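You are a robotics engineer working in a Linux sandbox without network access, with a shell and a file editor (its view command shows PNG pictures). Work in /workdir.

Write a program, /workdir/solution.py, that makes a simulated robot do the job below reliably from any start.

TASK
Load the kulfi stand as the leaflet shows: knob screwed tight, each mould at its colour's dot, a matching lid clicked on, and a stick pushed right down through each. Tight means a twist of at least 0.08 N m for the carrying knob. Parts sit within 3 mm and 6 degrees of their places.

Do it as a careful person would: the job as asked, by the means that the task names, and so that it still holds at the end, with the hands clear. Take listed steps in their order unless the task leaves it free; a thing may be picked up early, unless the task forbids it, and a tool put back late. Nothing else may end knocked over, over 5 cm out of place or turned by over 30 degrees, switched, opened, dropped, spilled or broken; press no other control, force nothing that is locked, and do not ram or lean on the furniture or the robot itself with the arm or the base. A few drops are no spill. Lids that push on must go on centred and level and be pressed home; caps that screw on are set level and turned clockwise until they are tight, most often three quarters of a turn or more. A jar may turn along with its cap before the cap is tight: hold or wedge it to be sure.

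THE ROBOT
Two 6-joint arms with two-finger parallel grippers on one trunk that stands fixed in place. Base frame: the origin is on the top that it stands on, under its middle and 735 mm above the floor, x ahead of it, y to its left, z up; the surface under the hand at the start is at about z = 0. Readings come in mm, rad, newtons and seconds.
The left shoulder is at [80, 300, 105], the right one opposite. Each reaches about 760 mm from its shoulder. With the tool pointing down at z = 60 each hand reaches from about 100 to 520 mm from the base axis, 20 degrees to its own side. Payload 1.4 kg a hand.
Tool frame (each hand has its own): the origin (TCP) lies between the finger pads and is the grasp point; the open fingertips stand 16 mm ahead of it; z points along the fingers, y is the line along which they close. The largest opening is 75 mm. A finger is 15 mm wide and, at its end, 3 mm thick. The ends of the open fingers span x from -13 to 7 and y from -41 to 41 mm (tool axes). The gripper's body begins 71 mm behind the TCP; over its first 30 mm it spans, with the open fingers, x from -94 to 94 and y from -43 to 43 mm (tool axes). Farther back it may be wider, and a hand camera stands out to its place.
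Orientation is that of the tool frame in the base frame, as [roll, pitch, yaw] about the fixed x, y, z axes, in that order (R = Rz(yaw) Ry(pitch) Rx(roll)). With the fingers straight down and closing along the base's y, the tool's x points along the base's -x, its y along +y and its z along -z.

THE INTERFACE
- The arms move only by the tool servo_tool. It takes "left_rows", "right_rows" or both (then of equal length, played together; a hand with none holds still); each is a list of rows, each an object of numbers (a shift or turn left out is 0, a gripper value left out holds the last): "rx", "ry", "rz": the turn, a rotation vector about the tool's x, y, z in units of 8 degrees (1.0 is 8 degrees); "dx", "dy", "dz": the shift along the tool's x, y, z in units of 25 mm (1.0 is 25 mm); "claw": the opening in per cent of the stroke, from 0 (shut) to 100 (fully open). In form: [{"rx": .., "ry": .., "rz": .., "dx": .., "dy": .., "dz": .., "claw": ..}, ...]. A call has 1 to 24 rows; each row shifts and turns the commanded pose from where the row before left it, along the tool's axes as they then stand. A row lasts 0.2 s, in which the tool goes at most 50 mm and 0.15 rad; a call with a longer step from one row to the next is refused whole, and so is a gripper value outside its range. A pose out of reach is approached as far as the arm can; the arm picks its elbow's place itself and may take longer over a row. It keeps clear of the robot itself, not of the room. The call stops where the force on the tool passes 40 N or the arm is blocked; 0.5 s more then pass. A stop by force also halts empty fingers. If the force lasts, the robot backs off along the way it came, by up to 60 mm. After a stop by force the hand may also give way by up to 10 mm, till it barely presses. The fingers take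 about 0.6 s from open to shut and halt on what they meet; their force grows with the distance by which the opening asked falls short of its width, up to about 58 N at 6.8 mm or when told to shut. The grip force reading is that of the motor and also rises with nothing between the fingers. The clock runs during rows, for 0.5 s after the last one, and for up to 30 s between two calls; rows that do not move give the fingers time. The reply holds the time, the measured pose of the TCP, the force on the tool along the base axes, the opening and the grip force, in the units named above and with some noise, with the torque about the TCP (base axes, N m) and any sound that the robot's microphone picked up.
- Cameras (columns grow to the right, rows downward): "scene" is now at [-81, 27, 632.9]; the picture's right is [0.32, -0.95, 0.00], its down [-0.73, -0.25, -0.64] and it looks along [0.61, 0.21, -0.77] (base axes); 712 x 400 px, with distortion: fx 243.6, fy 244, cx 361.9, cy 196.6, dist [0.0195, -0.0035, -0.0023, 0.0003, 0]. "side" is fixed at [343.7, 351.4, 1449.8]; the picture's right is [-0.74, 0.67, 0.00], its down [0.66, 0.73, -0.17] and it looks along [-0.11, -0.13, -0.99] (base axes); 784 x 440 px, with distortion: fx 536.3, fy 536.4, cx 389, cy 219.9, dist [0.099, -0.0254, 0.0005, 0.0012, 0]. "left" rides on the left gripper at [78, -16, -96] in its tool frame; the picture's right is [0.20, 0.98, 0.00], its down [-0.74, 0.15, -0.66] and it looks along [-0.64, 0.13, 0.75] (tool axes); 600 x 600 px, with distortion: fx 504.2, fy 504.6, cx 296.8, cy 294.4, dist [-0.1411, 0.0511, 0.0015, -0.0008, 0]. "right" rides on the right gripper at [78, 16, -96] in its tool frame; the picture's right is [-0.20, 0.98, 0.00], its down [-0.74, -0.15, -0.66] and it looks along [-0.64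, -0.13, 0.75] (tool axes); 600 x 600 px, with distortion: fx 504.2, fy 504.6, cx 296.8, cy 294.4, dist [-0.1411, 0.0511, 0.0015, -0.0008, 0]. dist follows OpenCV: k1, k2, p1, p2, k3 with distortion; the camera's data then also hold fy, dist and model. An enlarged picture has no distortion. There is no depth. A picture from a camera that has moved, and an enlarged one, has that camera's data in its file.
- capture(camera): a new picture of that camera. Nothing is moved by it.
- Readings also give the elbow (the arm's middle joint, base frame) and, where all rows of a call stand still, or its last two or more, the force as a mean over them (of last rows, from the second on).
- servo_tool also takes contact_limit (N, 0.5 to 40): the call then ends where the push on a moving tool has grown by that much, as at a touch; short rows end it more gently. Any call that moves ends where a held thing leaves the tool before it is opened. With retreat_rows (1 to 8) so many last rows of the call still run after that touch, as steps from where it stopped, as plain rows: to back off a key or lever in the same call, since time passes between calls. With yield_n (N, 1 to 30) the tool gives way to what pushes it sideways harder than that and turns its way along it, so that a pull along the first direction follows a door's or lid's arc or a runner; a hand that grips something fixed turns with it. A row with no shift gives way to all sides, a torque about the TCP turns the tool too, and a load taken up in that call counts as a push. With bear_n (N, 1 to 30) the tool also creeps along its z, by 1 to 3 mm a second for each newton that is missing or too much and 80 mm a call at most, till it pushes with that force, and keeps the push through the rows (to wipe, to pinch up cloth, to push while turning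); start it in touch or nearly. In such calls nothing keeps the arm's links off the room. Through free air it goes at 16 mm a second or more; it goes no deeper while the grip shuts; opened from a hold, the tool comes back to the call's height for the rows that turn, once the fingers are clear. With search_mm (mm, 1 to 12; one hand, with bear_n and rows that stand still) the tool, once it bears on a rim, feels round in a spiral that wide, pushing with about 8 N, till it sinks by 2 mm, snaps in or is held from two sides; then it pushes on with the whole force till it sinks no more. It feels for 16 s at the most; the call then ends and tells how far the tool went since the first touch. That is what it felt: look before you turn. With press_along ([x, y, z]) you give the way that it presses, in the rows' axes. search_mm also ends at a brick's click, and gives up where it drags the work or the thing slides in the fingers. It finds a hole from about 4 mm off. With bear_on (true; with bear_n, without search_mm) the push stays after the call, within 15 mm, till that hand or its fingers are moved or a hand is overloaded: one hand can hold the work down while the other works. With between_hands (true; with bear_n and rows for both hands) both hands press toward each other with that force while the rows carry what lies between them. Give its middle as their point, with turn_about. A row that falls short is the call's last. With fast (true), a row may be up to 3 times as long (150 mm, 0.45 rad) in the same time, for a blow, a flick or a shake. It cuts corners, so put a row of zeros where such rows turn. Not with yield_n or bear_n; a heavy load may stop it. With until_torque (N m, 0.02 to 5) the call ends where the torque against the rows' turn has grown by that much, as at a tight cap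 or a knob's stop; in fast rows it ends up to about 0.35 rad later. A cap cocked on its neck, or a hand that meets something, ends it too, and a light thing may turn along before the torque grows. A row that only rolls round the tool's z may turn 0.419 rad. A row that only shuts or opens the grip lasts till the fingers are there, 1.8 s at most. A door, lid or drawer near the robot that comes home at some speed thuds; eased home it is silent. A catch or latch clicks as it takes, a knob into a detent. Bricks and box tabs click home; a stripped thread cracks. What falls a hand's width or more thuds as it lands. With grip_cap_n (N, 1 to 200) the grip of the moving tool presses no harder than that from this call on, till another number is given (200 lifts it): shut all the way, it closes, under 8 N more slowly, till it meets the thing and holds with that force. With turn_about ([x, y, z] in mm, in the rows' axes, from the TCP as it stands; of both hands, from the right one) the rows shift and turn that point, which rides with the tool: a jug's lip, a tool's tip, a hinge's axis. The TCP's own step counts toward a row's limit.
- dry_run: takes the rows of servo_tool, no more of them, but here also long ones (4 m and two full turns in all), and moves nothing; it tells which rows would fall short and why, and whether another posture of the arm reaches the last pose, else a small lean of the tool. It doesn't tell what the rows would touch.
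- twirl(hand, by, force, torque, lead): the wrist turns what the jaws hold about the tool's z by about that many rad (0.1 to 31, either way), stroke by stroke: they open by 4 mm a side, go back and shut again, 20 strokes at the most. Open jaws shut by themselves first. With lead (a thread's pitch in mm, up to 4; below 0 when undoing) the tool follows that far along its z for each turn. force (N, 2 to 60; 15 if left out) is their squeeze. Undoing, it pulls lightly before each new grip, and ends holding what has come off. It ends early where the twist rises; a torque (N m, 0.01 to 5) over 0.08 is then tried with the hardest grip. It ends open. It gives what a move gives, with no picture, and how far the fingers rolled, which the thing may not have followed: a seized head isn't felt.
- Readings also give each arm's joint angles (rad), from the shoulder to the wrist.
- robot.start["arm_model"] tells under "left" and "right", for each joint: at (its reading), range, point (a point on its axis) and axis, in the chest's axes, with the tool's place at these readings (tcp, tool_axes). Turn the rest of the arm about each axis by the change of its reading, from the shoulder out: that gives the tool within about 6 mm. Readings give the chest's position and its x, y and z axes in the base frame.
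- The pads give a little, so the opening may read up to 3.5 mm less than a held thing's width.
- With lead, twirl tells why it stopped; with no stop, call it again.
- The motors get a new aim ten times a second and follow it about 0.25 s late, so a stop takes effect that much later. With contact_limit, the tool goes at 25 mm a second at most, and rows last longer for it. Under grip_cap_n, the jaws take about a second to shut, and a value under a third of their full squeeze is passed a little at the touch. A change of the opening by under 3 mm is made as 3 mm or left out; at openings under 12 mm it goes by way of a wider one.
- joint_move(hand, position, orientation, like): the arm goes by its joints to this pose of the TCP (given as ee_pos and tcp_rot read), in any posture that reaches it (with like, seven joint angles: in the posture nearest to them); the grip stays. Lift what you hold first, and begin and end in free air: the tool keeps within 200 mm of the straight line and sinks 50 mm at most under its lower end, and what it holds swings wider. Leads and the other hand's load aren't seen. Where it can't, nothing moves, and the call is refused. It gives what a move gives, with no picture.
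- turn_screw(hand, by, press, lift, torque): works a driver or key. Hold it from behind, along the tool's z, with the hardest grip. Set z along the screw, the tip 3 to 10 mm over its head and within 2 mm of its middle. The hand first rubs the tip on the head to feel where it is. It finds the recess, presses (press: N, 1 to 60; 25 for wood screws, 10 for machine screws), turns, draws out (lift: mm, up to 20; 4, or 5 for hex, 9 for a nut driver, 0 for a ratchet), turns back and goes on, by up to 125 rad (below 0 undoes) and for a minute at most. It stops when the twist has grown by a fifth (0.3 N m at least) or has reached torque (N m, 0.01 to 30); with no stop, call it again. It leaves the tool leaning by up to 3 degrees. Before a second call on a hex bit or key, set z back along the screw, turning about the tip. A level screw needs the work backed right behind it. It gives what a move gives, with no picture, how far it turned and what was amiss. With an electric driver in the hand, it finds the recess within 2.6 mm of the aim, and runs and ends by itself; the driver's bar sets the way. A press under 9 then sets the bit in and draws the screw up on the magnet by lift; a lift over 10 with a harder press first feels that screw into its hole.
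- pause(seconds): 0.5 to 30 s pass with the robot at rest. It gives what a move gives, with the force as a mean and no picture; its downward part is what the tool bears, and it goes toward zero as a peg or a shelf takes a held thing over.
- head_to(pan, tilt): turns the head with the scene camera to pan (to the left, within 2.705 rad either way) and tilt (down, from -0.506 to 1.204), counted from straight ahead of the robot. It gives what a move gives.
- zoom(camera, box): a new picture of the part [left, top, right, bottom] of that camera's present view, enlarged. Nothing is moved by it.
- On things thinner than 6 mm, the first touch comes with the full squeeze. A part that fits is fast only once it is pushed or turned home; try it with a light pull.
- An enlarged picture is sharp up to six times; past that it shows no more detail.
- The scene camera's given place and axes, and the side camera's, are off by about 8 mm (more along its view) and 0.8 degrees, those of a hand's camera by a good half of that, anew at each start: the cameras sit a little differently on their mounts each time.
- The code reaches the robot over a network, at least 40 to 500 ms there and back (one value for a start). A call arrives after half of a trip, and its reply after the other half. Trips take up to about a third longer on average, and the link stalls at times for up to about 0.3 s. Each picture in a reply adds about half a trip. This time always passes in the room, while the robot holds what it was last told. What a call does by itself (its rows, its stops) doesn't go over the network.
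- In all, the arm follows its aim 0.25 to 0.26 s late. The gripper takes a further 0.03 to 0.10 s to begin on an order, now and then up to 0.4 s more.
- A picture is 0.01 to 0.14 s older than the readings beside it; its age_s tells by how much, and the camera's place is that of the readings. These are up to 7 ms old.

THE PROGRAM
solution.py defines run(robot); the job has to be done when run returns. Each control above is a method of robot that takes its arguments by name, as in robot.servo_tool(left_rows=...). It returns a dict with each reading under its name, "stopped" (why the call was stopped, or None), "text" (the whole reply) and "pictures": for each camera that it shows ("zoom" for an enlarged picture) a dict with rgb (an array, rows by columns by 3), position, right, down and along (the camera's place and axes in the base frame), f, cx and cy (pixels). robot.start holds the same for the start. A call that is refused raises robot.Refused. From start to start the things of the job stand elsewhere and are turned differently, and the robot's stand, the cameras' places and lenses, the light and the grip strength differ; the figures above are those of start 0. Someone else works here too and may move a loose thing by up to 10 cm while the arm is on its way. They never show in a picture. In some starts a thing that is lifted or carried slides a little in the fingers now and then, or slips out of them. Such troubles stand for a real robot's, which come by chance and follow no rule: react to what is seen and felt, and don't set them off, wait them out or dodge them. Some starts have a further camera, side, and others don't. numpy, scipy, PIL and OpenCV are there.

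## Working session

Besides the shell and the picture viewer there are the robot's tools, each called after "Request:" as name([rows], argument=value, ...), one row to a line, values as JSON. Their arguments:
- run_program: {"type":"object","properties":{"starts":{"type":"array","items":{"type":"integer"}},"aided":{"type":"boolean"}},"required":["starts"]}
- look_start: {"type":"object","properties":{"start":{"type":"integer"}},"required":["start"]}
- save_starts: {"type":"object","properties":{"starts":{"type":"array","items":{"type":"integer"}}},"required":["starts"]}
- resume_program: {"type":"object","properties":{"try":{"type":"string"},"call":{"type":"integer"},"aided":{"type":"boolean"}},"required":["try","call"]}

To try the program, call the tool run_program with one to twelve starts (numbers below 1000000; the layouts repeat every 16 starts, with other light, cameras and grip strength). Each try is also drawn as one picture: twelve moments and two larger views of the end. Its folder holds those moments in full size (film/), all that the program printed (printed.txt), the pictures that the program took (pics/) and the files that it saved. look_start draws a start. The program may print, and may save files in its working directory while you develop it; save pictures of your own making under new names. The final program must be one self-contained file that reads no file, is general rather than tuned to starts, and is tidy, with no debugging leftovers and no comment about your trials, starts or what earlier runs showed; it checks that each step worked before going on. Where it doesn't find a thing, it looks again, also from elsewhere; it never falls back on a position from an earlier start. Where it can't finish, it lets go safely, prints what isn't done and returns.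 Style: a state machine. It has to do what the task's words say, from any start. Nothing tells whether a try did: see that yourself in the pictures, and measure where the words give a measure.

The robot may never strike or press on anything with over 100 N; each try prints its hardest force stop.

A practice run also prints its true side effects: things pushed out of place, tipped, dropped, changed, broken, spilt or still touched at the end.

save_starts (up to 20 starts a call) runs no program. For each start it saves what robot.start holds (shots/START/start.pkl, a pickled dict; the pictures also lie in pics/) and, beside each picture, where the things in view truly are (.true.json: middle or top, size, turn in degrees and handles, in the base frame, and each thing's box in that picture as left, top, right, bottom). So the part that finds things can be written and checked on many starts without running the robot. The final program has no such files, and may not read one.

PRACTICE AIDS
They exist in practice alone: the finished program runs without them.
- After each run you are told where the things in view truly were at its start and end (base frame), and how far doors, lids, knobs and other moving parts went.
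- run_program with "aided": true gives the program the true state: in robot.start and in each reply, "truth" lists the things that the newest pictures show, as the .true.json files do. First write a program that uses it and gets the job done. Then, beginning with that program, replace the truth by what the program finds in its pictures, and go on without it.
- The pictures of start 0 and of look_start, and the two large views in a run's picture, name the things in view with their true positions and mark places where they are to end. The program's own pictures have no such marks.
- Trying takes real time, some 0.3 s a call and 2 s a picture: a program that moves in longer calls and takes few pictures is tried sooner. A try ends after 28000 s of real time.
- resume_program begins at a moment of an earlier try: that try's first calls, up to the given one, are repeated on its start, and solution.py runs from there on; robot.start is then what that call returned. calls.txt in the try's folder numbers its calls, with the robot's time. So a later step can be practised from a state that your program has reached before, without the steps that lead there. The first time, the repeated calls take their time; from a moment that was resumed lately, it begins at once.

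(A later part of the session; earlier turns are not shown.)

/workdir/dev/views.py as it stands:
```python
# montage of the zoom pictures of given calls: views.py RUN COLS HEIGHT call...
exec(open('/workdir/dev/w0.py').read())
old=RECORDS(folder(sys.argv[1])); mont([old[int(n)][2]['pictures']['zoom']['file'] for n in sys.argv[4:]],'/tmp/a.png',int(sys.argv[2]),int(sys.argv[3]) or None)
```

```bash
cd /workdir; cat src/h_hand.py
```

```text
# ---------------------------------------------------------------- taking and setting down

@dataclass
class Grip:
    """How a part is taken: the point of its axis at height comes to the point pad of the tool."""

    height: float
    pad: tuple
    width: float
    play: float         # how much wider the fingers are opened
    force: float
    hover: float        # how far above it the hand first looks
    lift: float
    tilt: float = 0.0   # degrees between the fingers and the part's axis
    cost: float = 0.0

    @property
    def hold(self):
        axes = tool_frame(0, self.tilt * DEG).T
        return Pose(self.pad - axes[:, 2] * self.height, axes)


AWKWARD = 200           # the least cost of a grip that serves to pick a part up, but not to fit it
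STEEPEST = 62           # the greatest tilt of a grip with which a part can be stood up


def grips(usual, tilts, waists, depths):
    """The usual grip at its tilts, and then grips for a fallen part at each (height, width) of waists."""
    found = [replace(usual, tilt=tilt, cost=8 * rank) for rank, tilt in enumerate(tilts)]
    for (rank, (height, width)), depth, play, side, tilt in product(
            enumerate(waists), depths, (usual.play, 8), (1, -1),
            (8, 25, 35, 42, 48, 54, 60, 75, 90, 105, 120, 135, 150, 170)):
        regrips = (tilt > STEEPEST) + (tilt > 140)
        cost = (AWKWARD + 25 * rank + 8 * (depth - depths[0]) + 6 * min(usual.play - play, 10)
                + (300 * regrips or max(tilt - 40, 0)))
        found.append(replace(usual, height=height, width=width, pad=(0, 0, depth), play=play, tilt=side * tilt, cost=cost))
    return sorted(found, key=lambda grip: grip.cost)


GRIPS = {
    KNOB: grips(Grip(19.5, (0, 0, 0), 28.7, 17, 30, 45, 30), (0,), [(25, 28.7), (8, 16)], (4, 11)),
    MOULD: grips(Grip(81, (-2, 0, 0), 41.6, 16, 30, 40, 50), (20, 25, 15),
                 [(81, 41.6), (60, 40), (40, 36), (18, 31)], (0, 7)),
    LID: grips(Grip(7.5, (0.5, 0, 12.5), 49, 14, 40, 40, 35), (12, 18, 6, 24, 0), [(7, 49)], (7, 12.5)),
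    STICK: grips(Grip(96, (-2, 0, 0), 7, 33, 50, 36, 45), (20, 23, 17),
                 [(90, 7), (106, 7), (74, 7), (58, 7)], (6, 13, 15))}
# Where there is no room round a lid, it is picked up by its boss.
GRIPS[LID] += [Grip(15.5, (0, 0, 14), 18, 9, 30, 30, 30, tilt, AWKWARD + 20) for tilt in (0, 15, -15, 25, -25)]
SPINS = turn(np.outer(np.arange(0, 360, 7.5) * DEG, UP))


def tool_for(hold, pose):
    """The TCP and tool axes that bring a part with this hold to this pose."""
    frame = pose.frame @ hold.frame.T
    return pose.origin - frame @ hold.origin, frame


def over(tcp, frame, rise):
    """The tool pose from which the fingers come down by rise without moving along their closing line."""
    closing = frame[..., 1]
    return tcp + unit(UP - closing * closing[..., 2:] + 1e-9) * rise, frame


class Hands:
    """Takes parts and sets them down, with a look before and after each step."""

    def __init__(self, room, eyes):
        self.room, self.eyes, self.right = room, eyes, eyes.arms[1]

    def rate(self, arm, part, tcp, frames, rise, opening, ignore, floor):
        """A cost for coming down on each tool pose from rise above it; infinite where it can't be done.

        After setbacks with the part the costs are shaken, so that the next try goes another way.
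        """
        cost = arm.random.uniform(0, 40 * min(part.setbacks, 3), len(tcp))
        postures, slack = arm.postures(*over(tcp, frames, rise * np.array([0, 0.3, 0.65, 1])[:, None, None]))
        slack = slack.min(0)
        free = np.where(slack > -np.inf, 14.0, -np.inf)
        for q in postures:
            free = np.minimum(free, arm.leeway(q) / 3 - 12)
            able = free > -5
            if able.any():
                free[able] = np.minimum(free[able], arm.clearance(q[able], opening, ignore, False, floor))
        cost += np.interp(free, [-5, 1, 14], [900, 65, 0]) + np.interp(slack, [-0.1, 0, 0.12], [180, 30, 0])
        cost += arm.effort(postures[-1], arm.posture) / 60 + np.abs(postures[0][:, 5]) * 8
        return np.where(free > -5, cost, np.inf)

    def plan_grip(self, arm, part, pose, limit=np.inf):
        """The cost of taking the part from a pose, the best grip, and the part's pose spun to suit it."""
        best, poses = (limit, None, pose), [pose]
        if part.shape is STICK and fallen(pose):
            poses.append(flipped(STICK, pose))
        on_table = pose.world(part.shape.hull)[:, 2].min() < BOARD / 2
        for grip, pose in product(GRIPS[part.shape], poses):
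            point, frames = pose.at(grip.height), pose.frame @ SPINS @ grip.hold.frame.T
            cost = grip.cost + 200 * np.abs(frames[:, 2, 1])
            spins = np.flatnonzero((cost < best[0]) & (frames[:, 2, 2] < -0.5) & (np.abs(frames[:, 2, 1]) < 0.65))
            if not len(spins):
                continue
            frames, opening, floor = frames[spins], grip.width + grip.play, 0.0 if on_table and point[2] < 45 else BOARD
            tcp = point - frames @ grip.pad
            cost = cost[spins] + self.rate(arm, part, tcp, frames, grip.hover, opening, [part], floor)
            if cost.min() < best[0]:
                cost += 3 * (12 - arm.sight(tcp, frames, point, [part])).clip(0, 15)
                if floor == 0:
                    tips = tcp[:, None] + np.array([[0, 1, 0], [0, -1, 0]]) * (opening / 2 + 2) @ frames.transpose(0, 2, 1)
                    cost += 6 * (10 - self.room.elbow_room(tips).min(1).clip(0, 10))
            if cost.min() < best[0]:
                best = cost.min(), grip, Pose(pose.origin, pose.frame @ SPINS[spins[cost.argmin()]])
        return best

    def sight(self, arm, part, radius, spread):
        """Measure a part afresh with the hand camera; it keeps the spin that suits the grip."""
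        shape = part.shape
        view = arm.look(part.pose.world(shape.middle), 2 * max(shape.radius, shape.height / 2.4) + 2 * radius + 25)
        pose = self.eyes.measure(view, part, radius, spread, (0, -5, 5) if spread[1] > 3 else (0,))
        if pose is None:
            if part.ring is None:
                part.lose()
            raise Trouble(f"the {part} is not seen where it was")
        part.pose = aligned(pose, part.pose.frame)

    def glance_fitted(self, arm, part, view=None):
        """Measure a part in the stand against the stand; returns whether it was seen."""
        view = view or self.eyes.register(arm, part.pose.at(part.shape.height - 12))
        spread, sinks = ((2, 1.5, 1 * DEG), (0,)) if part.done else ((3, 4, 2 * DEG), (0, -5, 5))
        pose = self.eyes.measure(view, part, 4, spread, sinks)
        part.pose = pose or part.pose
        return pose is not None

    def take(self, arm, part, lift=True):
        for _ in range(8):
            cost, grip, expected = self.plan_grip(arm, part, part.pose)
            LOG('plan_grip', str(part), 'cost', cost, grip and (grip.height, grip.pad[2], grip.tilt, grip.play))  #dev
            if grip is None:
                raise Trouble(f"the {arm.hand} hand cannot get at the {part}")
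            part.pose = expected
            arm.travel(arm.postures(*over(*tool_for(grip.hold, expected), grip.hover))[0], grip.width + grip.play)
            self.sight(arm, part, 20, self.eyes.resting(part, 6))
            if gap(part.pose.origin, expected.origin) < 8 and arm.allows(*tool_for(grip.hold, part.pose)):
                break
        arm.settle(*over(*tool_for(grip.hold, part.pose), grip.hover * 0.7), within=2)
        arm.creep(*tool_for(grip.hold, part.pose))
        self.sight(arm, part, 4, self.eyes.resting(part, 2))
        tcp, frame = tool_for(grip.hold, part.pose)
        LOG('take off', (tcp - arm.pose[0]) @ frame)  #dev
        if np.linalg.norm(tcp - arm.pose[0]) > 9:
            raise arm.blocked(f"was stopped short of the {part}")
        arm.settle(tcp, frame, within=1)
        self.grasp(arm, part, grip)
        if lift:
            part.ring = None
            arm.creep(tcp + (part.pose.axis if lean(part.pose.axis) < 30 * DEG else UP) * grip.lift, frame)
            self.inspect(arm)

    def grasp(self, arm, part, grip):
        tool = Pose(*arm.pose)
        arm.jaws(0, grip_cap_n=grip.force)
        if not 0.8 * grip.width - 2.5 < arm.opening < 2 * part.shape.radius + 3:
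            arm.jaws(grip.width + grip.play)
            raise Trouble(f"the fingers did not close on the {part}")
        arm.load, arm.grip = part, grip
        arm.hold = Pose(tool.local(part.pose.origin), tool.frame.T @ part.pose.frame)
        arm.hold.origin[1] -= arm.hold.at(grip.height)[1]

    def inspect(self, arm, view=None):
        """Measure how the part lies in the fingers; it may have slid down or swung in them."""
        part, tool = arm.load, Pose(*arm.pose)
        shape, expected, best = part.shape, part.pose, None
        view = view or arm.look(expected.world(shape.middle), 2 * max(shape.radius, shape.height / 2.4) + 40)
        spread = (1.0, 2.5, 1.5 * DEG) if shape is STICK else (3, 3, 4 * DEG)
        for swung in (0, -10, 10, -20, 20, -32, 32, -45, 45):
            if best is None or best.support < 0.6:
                pivot, rotation = expected.at(arm.grip.height), turn(tool.frame[:, 1] * swung * DEG)
                part.pose = Pose(pivot + rotation @ (expected.origin - pivot), rotation @ expected.frame)
                pose = self.eyes.measure(view, part, 3, spread, np.arange(-12, 28, 2))
                best = pose if pose and (best is None or pose.support > best.support + 0.05) else best
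        part.pose = aligned(best, expected.frame) if best else expected
        if best is None:
            raise Trouble(f"the {part} is not seen in the fingers")
        arm.hold = Pose(tool.local(part.pose.origin), tool.frame.T @ part.pose.frame)
        LOG('hold', arm.hold.at(arm.grip.height), arm.hold.axis / DEG)  #dev

    def plan_bring(self, arm, target, hover, ignore):
        """The cost of bringing the held part down on a pose, and the posture at hover above it."""
        frames = target.frame @ SPINS @ arm.hold.frame.T
        tcp = target.origin - frames @ arm.hold.origin
        cost = self.rate(arm, arm.load, tcp, frames, hover, arm.grip.width + 12, ignore, 0.0)
        for rise in (hover, 0):
            point = target.at(max(rise * 0.7, arm.load.shape.height - 12))
            cost += 2.5 * (18 - arm.sight(tcp + UP * rise, frames, point, [STAND, *ignore])).clip(0, 25)
        cost += 400 * np.abs(frames[:, 2, 1])
        return cost.min(), arm.postures(tcp[cost.argmin()] + UP * hover, frames[cost.argmin()])[0]

    def aim(self, arm, target):
        """The tool pose that brings the held part to the target without spinning it."""
        return tool_for(arm.hold, aligned(target, arm.load.pose.frame))

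    def enter(self, arm, ring, mouth, supports):
        """Centre the held part by sight at mouth above its seat and dip it in, until it is seen to be inside."""
        part, room, dips = arm.load, self.room, 0
        arm.settle(*self.aim(arm, room.seat(part.shape, ring).raised(mouth + 3)), within=2.5)
        for attempt in range(16):
            view = self.eyes.register(arm, part.pose.at(min(part.shape.height / 2, 25)))
            self.inspect(arm, view)
            if part.shape is STICK:
                self.glance_fitted(arm, supports[-1], view)
            seat = room.seat(part.shape, ring)
            aside, above = gap(seat.origin, part.pose.origin), seat.local(part.pose.origin)[2]
            LOG('centre', dips, seat.local(part.pose.origin), lean(part.pose.axis) / DEG)  #dev
            if dips and above < mouth - 3.5 and aside < 4.5:
                part.ring = ring
                return
            if dips:
                arm.ease_off(-UP)
            if dips == 1 and aside < 2 or dips == 0 and aside < 0.7 + 0.1 * attempt:
                arm.creep(*self.aim(arm, seat.raised(mouth - 8)))
                dips += 1
            elif dips:
                arm.slide(arm.pose[0] + UP * (mouth + 5 - above), arm.pose[1])
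                dips = 0
            else:
                arm.nudge(*self.aim(arm, seat.raised(mouth + 3)))
        raise Trouble(f"the {part} did not go in")

    def twist(self, arm, arc, weight):
        """Turn the held knob clockwise as far as the wrist goes; returns whether it resisted twice running.

        The hand aims weight mm too low, which holds the stand down.
        """
        stuck = False
        if weight:
            arm.slide(arm.pose[0] - UP * weight, arm.pose[1])
        while (angle := min(arm.reading[5] + 100 * DEG, 170 * DEG)) > 12 * DEG:
            tcp, frame = arm.pose
            stopped = arm.slide(tcp - UP * (angle / (2 * np.pi) + 0.3), turn(-UP * angle) @ frame,
                                arc=arc, until_torque=0.2)
            LOG('stroke', angle_between(frame, arm.pose[1]) / DEG, angle / DEG)  #dev
            if not stopped:
                break
            if stuck and angle_between(frame, arm.pose[1]) < 10 * DEG:
                return True
            stuck, arc = True, 0.05
        if weight:
            arm.ease_off(-UP)
        return False

    def wind_back(self, arm):
        """Let go of the knob, turn the hand back and take hold again."""
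        knob, grip, arm.load = arm.load, arm.grip, None
        arm.jaws(grip.width + grip.play)
        tcp, frame = arm.pose
        arm.slide(tcp, turn(UP * min(85 * DEG - arm.reading[5], 170 * DEG)) @ frame, arc=0.14)
        if not self.glance_fitted(arm, knob):
            raise Trouble("the knob is not seen on the stud")
        arm.settle(knob.pose.at(grip.height), swing(arm.pose[1][:, 2], -self.room.stand.axis) @ arm.pose[1])
        self.grasp(arm, knob, grip)

    def get_clear(self, arm):
        """Raise the hand as far as it will go; it keeps hold of a part that is not in its place yet."""
        arm.check_load(wait=True)
        if arm.load and arm.load.ring is not None:
            arm.ease_off(-UP)
            self.let_go(arm, 5)
        tcp, frame = arm.pose
        heights = np.arange(tcp[2] + 5, 190, 5)[:, None]
        heights = heights[arm.postures(tcp * [1, 1, 0] + UP * heights, frame)[1] > -np.inf]
        if len(heights):
            with suppress(Trouble):
                arm.creep(tcp * [1, 1, 0] + UP * heights.max(), frame)

    def let_go(self, arm, rise):
        """Open the fingers and draw the hand up off the part."""
        arm.load = None
        arm.jaws(arm.opening + 13)
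        tcp, frame = arm.pose
        arm.creep(tcp + UP * rise, frame)

    def lower(self, arm, target):
        """Bring the held part down until it rests, and let go of it."""
        if arm.creep(*self.aim(arm, target)) > 4:
            arm.ease_off(-UP)
        self.let_go(arm, arm.grip.hover)

    def plan_rest(self, arm, place):
        """How best to put the held part on the table: upright if the hold allows, else for a better grip."""
        part, shape = arm.load, arm.load.shape
        for tilt in {KNOB: (0, 72, 180), MOULD: (0, 83.5), LID: (0, 25, 88, 180), STICK: (90,)}[shape]:
            best = 1500, None, None
            for azimuth in np.arange(0, 360, 30 if tilt % 180 else 360) * DEG:
                frame = turn(heading(azimuth) * tilt * DEG)
                way = Pose(place - frame @ shape.middle, frame)
                way = way.raised(-way.world(np.vstack([shape.hull, shape.points]))[:, 2].min())
                cost, posture = self.plan_bring(arm, way, 20, [])
                if tilt > 45 and cost < best[0]:
                    cost += min(self.plan_grip(taker, part, way, best[0] - cost)[0] for taker in {arm, self.right})
                best = min(best, (cost, way, posture), key=lambda plan: plan[0])
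            if best[1]:
                LOG('plan_rest', tilt, best[0])  #dev
                return best[1:]
        return None, None

    def set_down(self, arm, place):
        part = arm.load
        target, posture = self.plan_rest(arm, place)
        if target is None:
            self.abandon(arm, place)
            raise Trouble(f"the {part} could not be set down properly")
        arm.travel(posture)
        self.inspect(arm)
        arm.settle(*self.aim(arm, target.raised(6)), within=1.5)
        self.lower(arm, target.raised(-0.5))
        if lean(target.axis) < 45 * DEG:
            part.pose = aligned(upright(part.pose.origin), part.pose.frame)
        self.sight(arm, part, 8, (6, 5, 3 * DEG))

    def abandon(self, arm, place):
        """Put a part down by feel alone, when it is not known how it lies in the fingers."""
        part = arm.load
        lowest = part.pose.world(part.shape.hull)[:, 2].min()
        tcp, frame = arm.pose
        azimuth = np.arctan2(*(place - arm.chain.base)[1::-1])
        axes = tool_frame(azimuth, max(lean(-frame[:, 2]), 10 * DEG))
        arm.travel(arm.postures(place + UP * (tcp[2] - lowest + 40), axes)[0])
        arm.creep(place + UP * 20, axes, touch=16)
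        arm.ease_off(-UP)
        self.let_go(arm, 40)
        part.lose()
```

```bash
cd /workdir; python3 dev/views.py 031_start81 4 400 885 888 890 892 894 900 913 922
```

```text
(no output)
```

View /tmp/a.png

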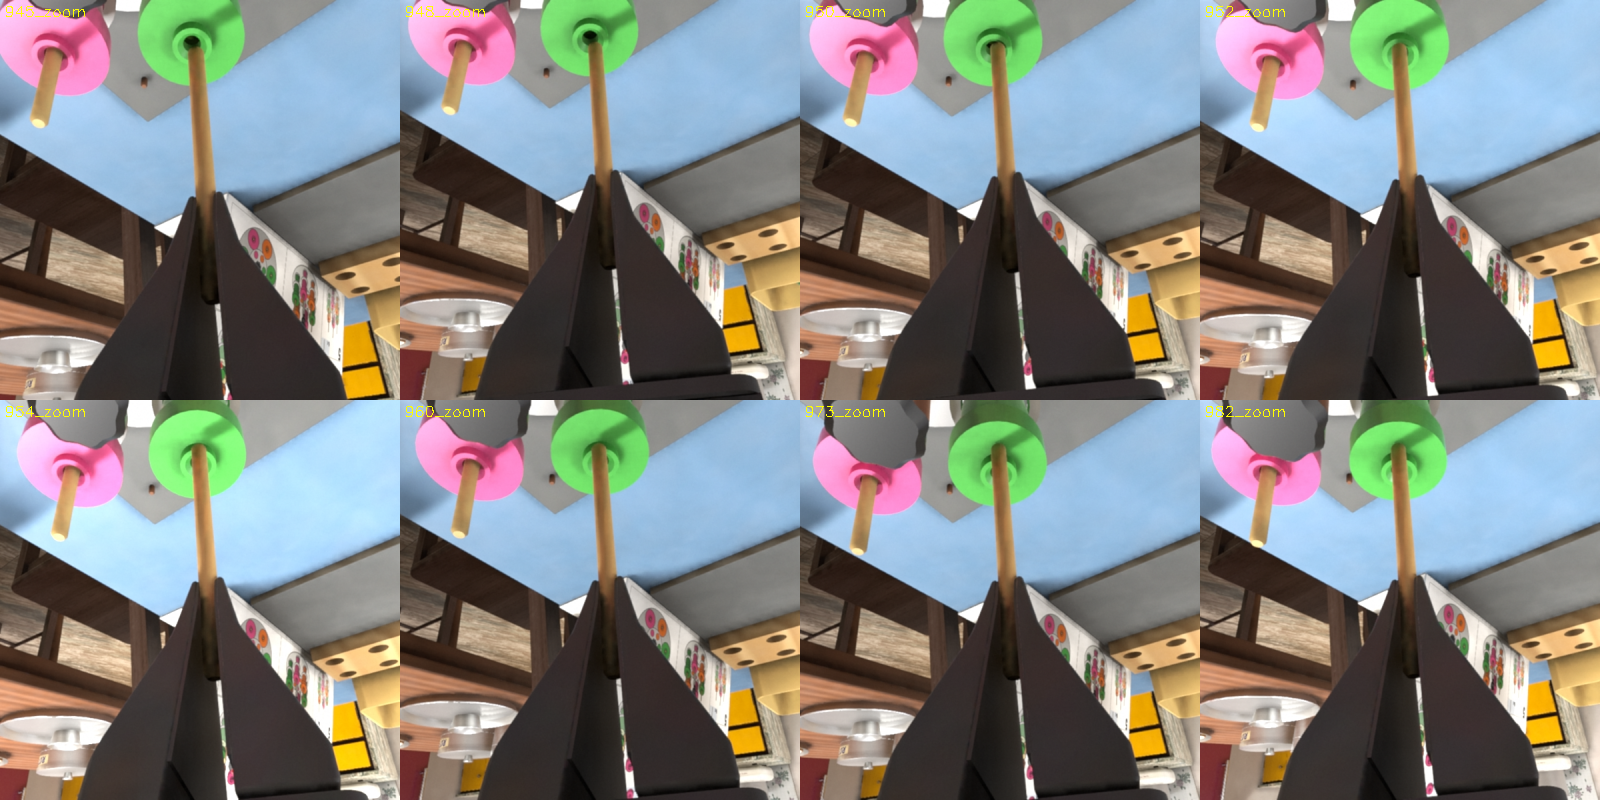

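```bash
cd /workdir; cat src/z_job.py
```

```text
# ---------------------------------------------------------------- the job

# For each part: how high over its seat it begins to go in, and how much higher it is first brought.
ENTRIES = {KNOB: (POST_TOP - KNOB_SEAT, 6), MOULD: (DECK - MOULD_SEAT, 8),
           LID: (MOULD.height - LID_SEAT, 34), STICK: (LID_SEAT + LID.height - STICK_SEAT, 10)}


class Job:
    """The state machine. Each state is a method that returns the next state, or None at the end."""

    PATIENCE = 24       # troubles after which the job is given up

    def __init__(self, robot):
        self.robot, self.room = robot, Room()
        self.left, self.right = self.arms = [Arm(robot, hand, self.room) for hand in ("left", "right")]
        self.left.other, self.right.other = self.right, self.left
        self.eyes = Eyes(robot, self.room, self.arms)
        self.hands = Hands(self.room, self.eyes)
        self.album, self.hints = [], []
        self.part = self.ring = None        # what is being fitted, and where
        self.calibrated, self.checks, self.troubles = False, 0, 0

    def run(self):
        state = self.survey
        state = RESTORE(self, DEV['snap'])  #dev
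        while state:
            SNAP(self, state.__name__)  #dev
            LOG('STATE', state.__name__)  #dev
            if state.__name__ in STOP.split(): return  #dev
            try:
                state = state()
            except Exception as trouble:
                if not isinstance(trouble, Trouble): LOG('ERROR', traceback.format_exc())  #dev
                print(f"{state.__name__}: {trouble}")
                LOG('TROUBLE', trouble)  #dev
                self.troubles += 1
                if self.part:
                    self.part.setbacks += 1
                if self.troubles < self.PATIENCE and state != self.finish:
                    state = self.recover if self.calibrated else self.survey
                else:
                    state = self.finish if self.troubles < self.PATIENCE + 3 else self.report

    # Helpers

    def park(self, arm):
        """Hold the hand high over its own side, out of the other arm's way."""
        side = np.sign(arm.chain.base[1])
        place = arm.chain.base + heading(side * 35 * DEG) * 210 + UP * 205
        if np.linalg.norm(arm.pose[0] - place) > 20:
            arm.travel(arm.postures(place, tool_frame(side * 35 * DEG, 20 * DEG))[0])

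    def free_spot(self):
        """A bare spot of the table that both hands reach."""
        places = grid_around(np.array([220.0, 20, 0]), 130, 10)
        reach = np.max([np.linalg.norm(places - arm.chain.base, axis=1) for arm in self.arms], 0)
        held = [arm.load for arm in self.arms]
        free = np.minimum(self.room.elbow_room(places), self.room.distance(places + 10 * UP, held, 80.0) - 15)
        return places[np.argmax(4 * np.minimum(free, 55) - np.maximum(reach, 340) - 0.2 * np.abs(places[:, 0] - 210))]

    def put_aside(self, arm):
        self.park(arm.other)
        self.hands.set_down(arm, self.free_spot())

    def open_rings(self, shape):
        """The places that still lack a part of this shape, the farthest first."""
        rings = [POST] if shape is KNOB else sorted(
            range(6), key=lambda ring: -gap(self.room.stand.world(STAND.rings[ring]), self.right.chain.base))
        return [ring for ring in rings if not (part := self.room.in_ring(shape, ring)) or not part.done]

    def suits(self, part, ring):
        """Whether the part is in this place, or is free to go there."""
        inside = self.room.in_ring(part.shape, ring)
        if inside or part.ring is not None or part.lost:
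            return inside is part
        return part.shape.colour != "any" or part.colour == STAND.COLOURS[ring]

    def urgency(self, part):
        """A sort key that puts first what is held, has not failed, is half fitted, is easy to reach, or is in the way."""
        middle = part.pose.world(part.shape.middle)
        cramped = any(gap(middle, arm.chain.base) < 125 for arm in self.arms)
        in_the_way = gap(middle, self.room.stand.origin) < 105 or lean(part.pose.axis) > 35 * DEG
        return part not in (self.left.load, self.right.load), part.setbacks // 2, part.ring is None, cramped, not in_the_way

    def taker(self, part):
        """An arm that can get at the part, with the other one out of its way."""
        near = gap(part.pose.origin, self.right.chain.base) < 430
        for arm in self.arms[::-1 if near else 1]:
            self.park(arm.other)
            if self.hands.plan_grip(arm, part, part.pose)[1]:
                return arm
        raise Trouble(f"neither hand can get at the {part}")

    def shortfall(self):
        """How far above its seat the right hand has to stop with a part that it holds awkwardly."""
        arm = self.right
        if arm.load is None or arm.grip.cost < AWKWARD:
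            return 0
        return max(GRIPS[arm.load.shape][0].height - arm.grip.height, 0) + 12

    def beneath(self):
        """The parts that the present one goes on or through."""
        below = {LID: [MOULD], STICK: [MOULD, LID]}.get(self.part.shape, [])
        return [self.room.in_ring(shape, self.ring) for shape in below]

    def take_hold(self):
        """Have the present part in the right hand, where it stands in its place."""
        if self.right.load is not self.part:
            self.hands.take(self.right, self.part, lift=False)

    # States

    def survey(self):
        """Find the stand and most parts with the scene camera."""
        eyes, head, room = self.eyes, self.eyes.head, self.room
        for arm in self.arms:
            tcp, frame = arm.pose
            if tcp[2] < 160:
                outward = unit((tcp - arm.chain.base) * [1, 1, 0])
                arm.slide(tcp + UP * 25, frame)
                arm.slide(tcp * [1, 1, 0] + UP * 185, turn(np.cross(outward, UP) * 14 * DEG) @ frame)
        for arm in self.arms:
            self.park(arm)
        self.robot.head_to(pan=0.2 * np.sin(2.0 * self.troubles), tilt=1.0)
        head.look(np.array([280.0, 0, 0]), 900)
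        for y in (-150, 0, -300, 150):
            room.stand = room.stand or eyes.stand_in(head.look(np.array([280.0, y, DECK]), 420), (280, y), 220)
        view = room.stand and head.look(room.stand.origin, 220)
        pose = view and eyes.stand_in(view, room.stand.origin, 30)
        if not pose:
            room.stand = None
            raise Trouble("the stand is not in sight")
        eyes.calibration.sightings = []
        eyes.calibration.add_stand(view, pose)
        eyes.calibration.solve()
        room.note_fixtures()
        self.album = eyes.overview()
        for shape in (LID, MOULD, KNOB):
            eyes.discover(shape, eyes.resting_leads(self.album, shape, usual=True), self.album, needed=1)
        room.note_fixtures()
        return self.calibrate

    def calibrate(self):
        """Look at the stand from several sides with each hand, and work out the arms' errors."""
        room, eyes = self.room, self.eyes
        for arm, sides in ((self.right, ((0, 15), (-55, 10), (-30, 30), (30, 32), (65, 12), (20, 5))),
                           (self.left, ((0, 12), (-30, 25), (30, 15)))):
            self.park(arm.other)
            ahead, seen = np.arctan2(*(room.stand.origin - arm.chain.base)[1::-1]), 0
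            for side, tilt in sides:
                if eyes.vantage(arm, room.stand.origin, ahead + side * DEG, tilt * DEG):
                    view = arm.look(room.stand.origin + 10 * UP, 200)
                    pose = eyes.stand_in(view, room.stand.origin, 70)
                    if pose:
                        eyes.calibration.add_stand(view, pose)
                        seen += 1
            if seen < len(sides) / 3:
                raise Trouble(f"the {arm.hand} hand does not see the stand")
        eyes.calibration.solve()
        return self.inventory

    def inventory(self):
        """Look at all parts from near by, and refine the calibration with them."""
        room, eyes = self.room, self.eyes
        seen = [(view, part, pose) for view in self.album for part in room.parts
                if eyes.in_sight(view, part) and (pose := eyes.measure(view, part, 10, eyes.resting(part, 10)))]
        for view, part, pose in seen:
            eyes.calibration.add(view, part, pose)
        near = []
        for arm, shapes, places in (
                (self.left, (LID, MOULD), ((-40, 210, 0), (-15, 270, 25), (-10, 160, -50), (15, 260, -25),
                                           (35, 290, 20), (55, 170, 45), (65, 210, -20), (10, 220, 60), (-45, 130, -60))),
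                (self.right, (KNOB,), ((38, 370, -30), (38, 370, 20), (-10, 190, -45), (-10, 250, 10), (-15, 200, 50),
                                       (-15, 150, 80), (10, 150, -80)))):
            self.park(arm.other)
            for bearing, reach, side in places:
                point = arm.chain.base + heading(bearing * DEG) * reach + UP * 50
                if eyes.vantage(arm, point, (bearing + side) * DEG):
                    eyes.calibration.add_fingers(arm)
                    near.append(arm.look(point, 400))
                    for part in eyes.review(near[-1], shapes, 25):
                        eyes.calibration.add(near[-1], part, part.pose)
                    eyes.calibration.solve()
        eyes.calibration.solve(0.7)
        for view in self.album + near:
            camera, state = view.source
            view.eye, view.frame = camera.camera(state, camera.errors)
        for view in self.album:
            room.note_table(view)
        DEV['job'], DEV['views'] = self, near + self.album  #dev
        if 'census' in STOP: return None  #dev
        self.hints = eyes.census(near + self.album)
        room.note_fixtures()
        self.calibrated = True
        TRUTH(self)  #dev
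        if DROP == 'drill': return DRILL(self)  #dev
        return self.choose if eyes.complete() else self.search

    def choose(self):
        """Go on with the first step of the leaflet that is not done."""
        self.part = None
        for shape, work in ((KNOB, self.screw), (MOULD, self.seat), (LID, self.click), (STICK, self.push)):
            rings = self.open_rings(shape)
            parts = sorted(self.room.all(shape), key=lambda part: gap(part.pose.origin, self.right.chain.base))
            options = [part for ring in rings for part in parts if self.suits(part, ring)]
            if options:
                self.part = min(options, key=self.urgency)
                self.ring = self.part.ring
                for arm in self.arms:
                    if arm.load not in (None, self.part):
                        self.put_aside(arm)
                return self.fetch if self.ring is None else work
            if rings:
                raise Trouble(f"a {shape.name} is missing")
        self.checks += 1
        return self.check if self.checks < 3 else self.finish

    def fetch(self):
        """Get the part into the right hand, held so that it can be fitted; else it is set down on the way."""
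        part = self.part
        for _ in range(6):
            arm = next((arm for arm in self.arms if arm.load is part), None)
            if arm is None:
                arm = self.taker(part)
                self.hands.take(arm, part)
            if part.shape is STICK:
                fits = abs(arm.grip.tilt) <= STEEPEST
            else:
                fits = arm.grip.cost < AWKWARD and lean(-arm.hold.axis) < 38 * DEG
            if fits and arm is self.right:
                return self.insert
            self.put_aside(arm)
        raise Trouble(f"the {part} does not stay upright")

    def insert(self):
        """Bring the held part over the first place that the hand can get at, and start it in."""
        arm, hands, part, short = self.right, self.hands, self.part, self.shortfall()
        mouth, hover = ENTRIES[part.shape]
        self.park(self.left)
        for ring in self.open_rings(part.shape):
            if self.suits(part, ring):
                self.ring, target = ring, self.room.seat(part.shape, ring).raised(short)
                cost, posture = hands.plan_bring(arm, target, mouth + hover - short, self.beneath())
                if cost < np.inf:
                    break
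        else:
            self.put_aside(arm)
            raise Trouble(f"the {part} cannot be brought to its place as it is held")
        arm.travel(posture)
        hands.inspect(arm)
        for support in self.beneath()[-1:]:
            hands.glance_fitted(arm, support)
        hands.enter(arm, self.ring, mouth, self.beneath())
        return self.choose

    def screw(self):
        """Turn the knob clockwise, stroke by stroke, until it resists on its shoulder."""
        arm, hands, room, knob = self.right, self.hands, self.room, self.part
        self.take_hold()
        axes = room.stand.frame
        for _ in range(24):
            near, follows = room.offset(knob)[1] < 1.8, angle_between(axes, room.stand.frame) > 5 * DEG
            if hands.twist(arm, 0.05 if near or follows else 0.12, 10 * follows) and room.offset(knob)[1] < 2:
                knob.home = True
                hands.let_go(arm, 20)
                return self.verify
            hands.wind_back(arm)
        raise Trouble("the knob does not get tight")

    def seat(self):
        """Stand the mould down in the middle of its ring."""
        arm, hands, seat = self.right, self.hands, self.room.seat(MOULD, self.ring)
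        if arm.load is None:
            self.take_hold()
            arm.creep(arm.pose[0] + 14 * UP, arm.pose[1])
            hands.inspect(arm, self.eyes.register(arm, self.part.pose.at(45)))
            seat = self.room.seat(MOULD, self.ring)
        arm.creep(*hands.aim(arm, seat.raised(14)))
        arm.settle(*hands.aim(arm, seat.raised(12)), within=0.8)
        hands.lower(arm, seat.raised(-3))
        self.part.home = True
        return self.verify

    def click(self):
        """Press the lid on until it snaps; one that has been pressed twice in its place is on."""
        arm, lid = self.right, self.part
        again = arm.load is None
        self.take_hold()
        for force in (25, 30):
            lid.home = arm.push(-self.room.stand.axis, force) or lid.home
            LOG('after push', lid.home, self.room.offset(lid))  #dev
            if lid.home:
                break
        lid.home = lid.home or again
        self.hands.let_go(arm, 35)
        return self.verify

    def push(self):
        """Push the stick right down; one that is held awkwardly is let go part way, to be taken afresh."""
        arm, hands, stick, short = self.right, self.hands, self.part, self.shortfall()
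        self.take_hold()
        seat = self.room.seat(STICK, self.ring)
        if self.room.offset(stick)[1] > (short or 8):
            arm.creep(*hands.aim(arm, seat.raised(short or 8)))
        if short:
            hands.let_go(arm, 45)
            stick.lose()
            return self.check
        arm.push(-seat.axis, 13)
        above = self.room.offset(stick)[1]
        LOG('after push', self.room.offset(stick))  #dev
        hands.let_go(arm, 30)
        stick.home, stick.pose = above < 3.5 + stick.setbacks, seat.raised(max(above, 0))
        return self.verify

    def verify(self):
        """Measure the part that was just let go, if need be from other sides."""
        arm, part = self.right, self.part
        top = part.pose.at(part.shape.height)
        outward = np.arctan2(*(top - self.room.stand.origin)[1::-1])
        for side in (None, 100, -100, 180):
            if side is None or self.eyes.vantage(arm, top, outward + side * DEG, height=top[2] + 60):
                if self.hands.glance_fitted(arm, part):
                    LOG('seated', str(part), part.home, self.room.offset(part))  #dev
                    part.done = part.home and self.room.sits(part, 0.5 * part.setbacks)
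                    if part.done:
                        return self.choose
        raise Trouble(f"the {part} is not home")

    def check(self):
        """Look the stand over from three sides, and see what is in it and what has come out of place."""
        arm, eyes, room = self.right, self.eyes, self.room
        self.park(self.left)
        ahead = np.arctan2(*(room.stand.origin - arm.chain.base)[1::-1])
        views = [eyes.register(arm, room.stand.origin + 50 * UP, 230) for side in (-50, 0, 50)
                 if eyes.vantage(arm, room.stand.origin + 50 * UP, ahead + side * DEG, 25 * DEG, 215.0)]
        eyes.audit(views)
        if not any(self.open_rings(shape) for shape in COUNTS):
            return self.finish
        return self.choose if eyes.complete() else self.search

    def recover(self):
        """Get the hands clear, and make sure of what they hold and of the stand."""
        for arm in self.arms:
            self.hands.get_clear(arm)
        for arm in self.arms:
            try:
                if arm.load:
                    self.hands.inspect(arm)
            except Trouble:
                self.park(arm.other)
                self.hands.abandon(arm, self.free_spot())
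        for arm in self.arms:
            self.park(arm)
        self.eyes.relocate()
        return self.check

    def search(self):
        """Look for missing parts with the head, and then from near by, at the likeliest places first."""
        eyes, room = self.eyes, self.room
        for arm in self.arms:
            self.park(arm)
        overview = eyes.overview()
        last = [part.pose.world(part.shape.middle) * [1, 1, 0] + 25 * UP for part in room.parts if part.lost]
        tour = [np.array([x, y, 25.0]) for x in (160, 320) for y in range(-450, 481, 155)]
        kin = [part.pose.origin for part in room.parts if eyes.missing(part.shape) > 0]
        tour.sort(key=lambda place: min((gap(place, other) for other in last or kin), default=0))
        places, visited = self.hints[:3] + eyes.census(overview)[:3] + last + tour, []
        self.hints = []
        while places and not eyes.complete():
            place = places.pop(0)
            if all(gap(place, other) > 30 for other in visited):
                visited.append(place)
                arm = self.right if place[1] < 60 else self.left
                self.park(arm.other)
                ahead = np.arctan2(*(place - arm.chain.base)[1::-1])
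                views = [arm.look(place, 300) for side in (-45, 0, 45) if eyes.vantage(arm, place, ahead + side * DEG)]
                places[:0] = eyes.census(views, overview, place)[:1] if views else []
        if not any(part.done for part in room.parts):
            room.note_fixtures()
        TRUTH(self)  #dev
        if not eyes.complete() and self.part is None and self.troubles > 1:
            return self.finish
        return self.choose

    def finish(self):
        """Put down what is held, and draw the hands clear."""
        for arm in self.arms:
            self.hands.get_clear(arm)
            if arm.load:
                self.hands.abandon(arm, self.free_spot())
            self.park(arm)
        return self.report

    def report(self):
        """Tell what is not done."""
        left = {shape.name: count - sum(part.done for part in self.room.all(shape)) for shape, count in COUNTS.items()}
        undone = ", ".join(f"{count} x {name}" for name, count in left.items() if count)
        print(f"Not done: {undone}." if undone else "The kulfi stand is loaded.")
        return None


def run(robot):
    Job(robot).run()
```

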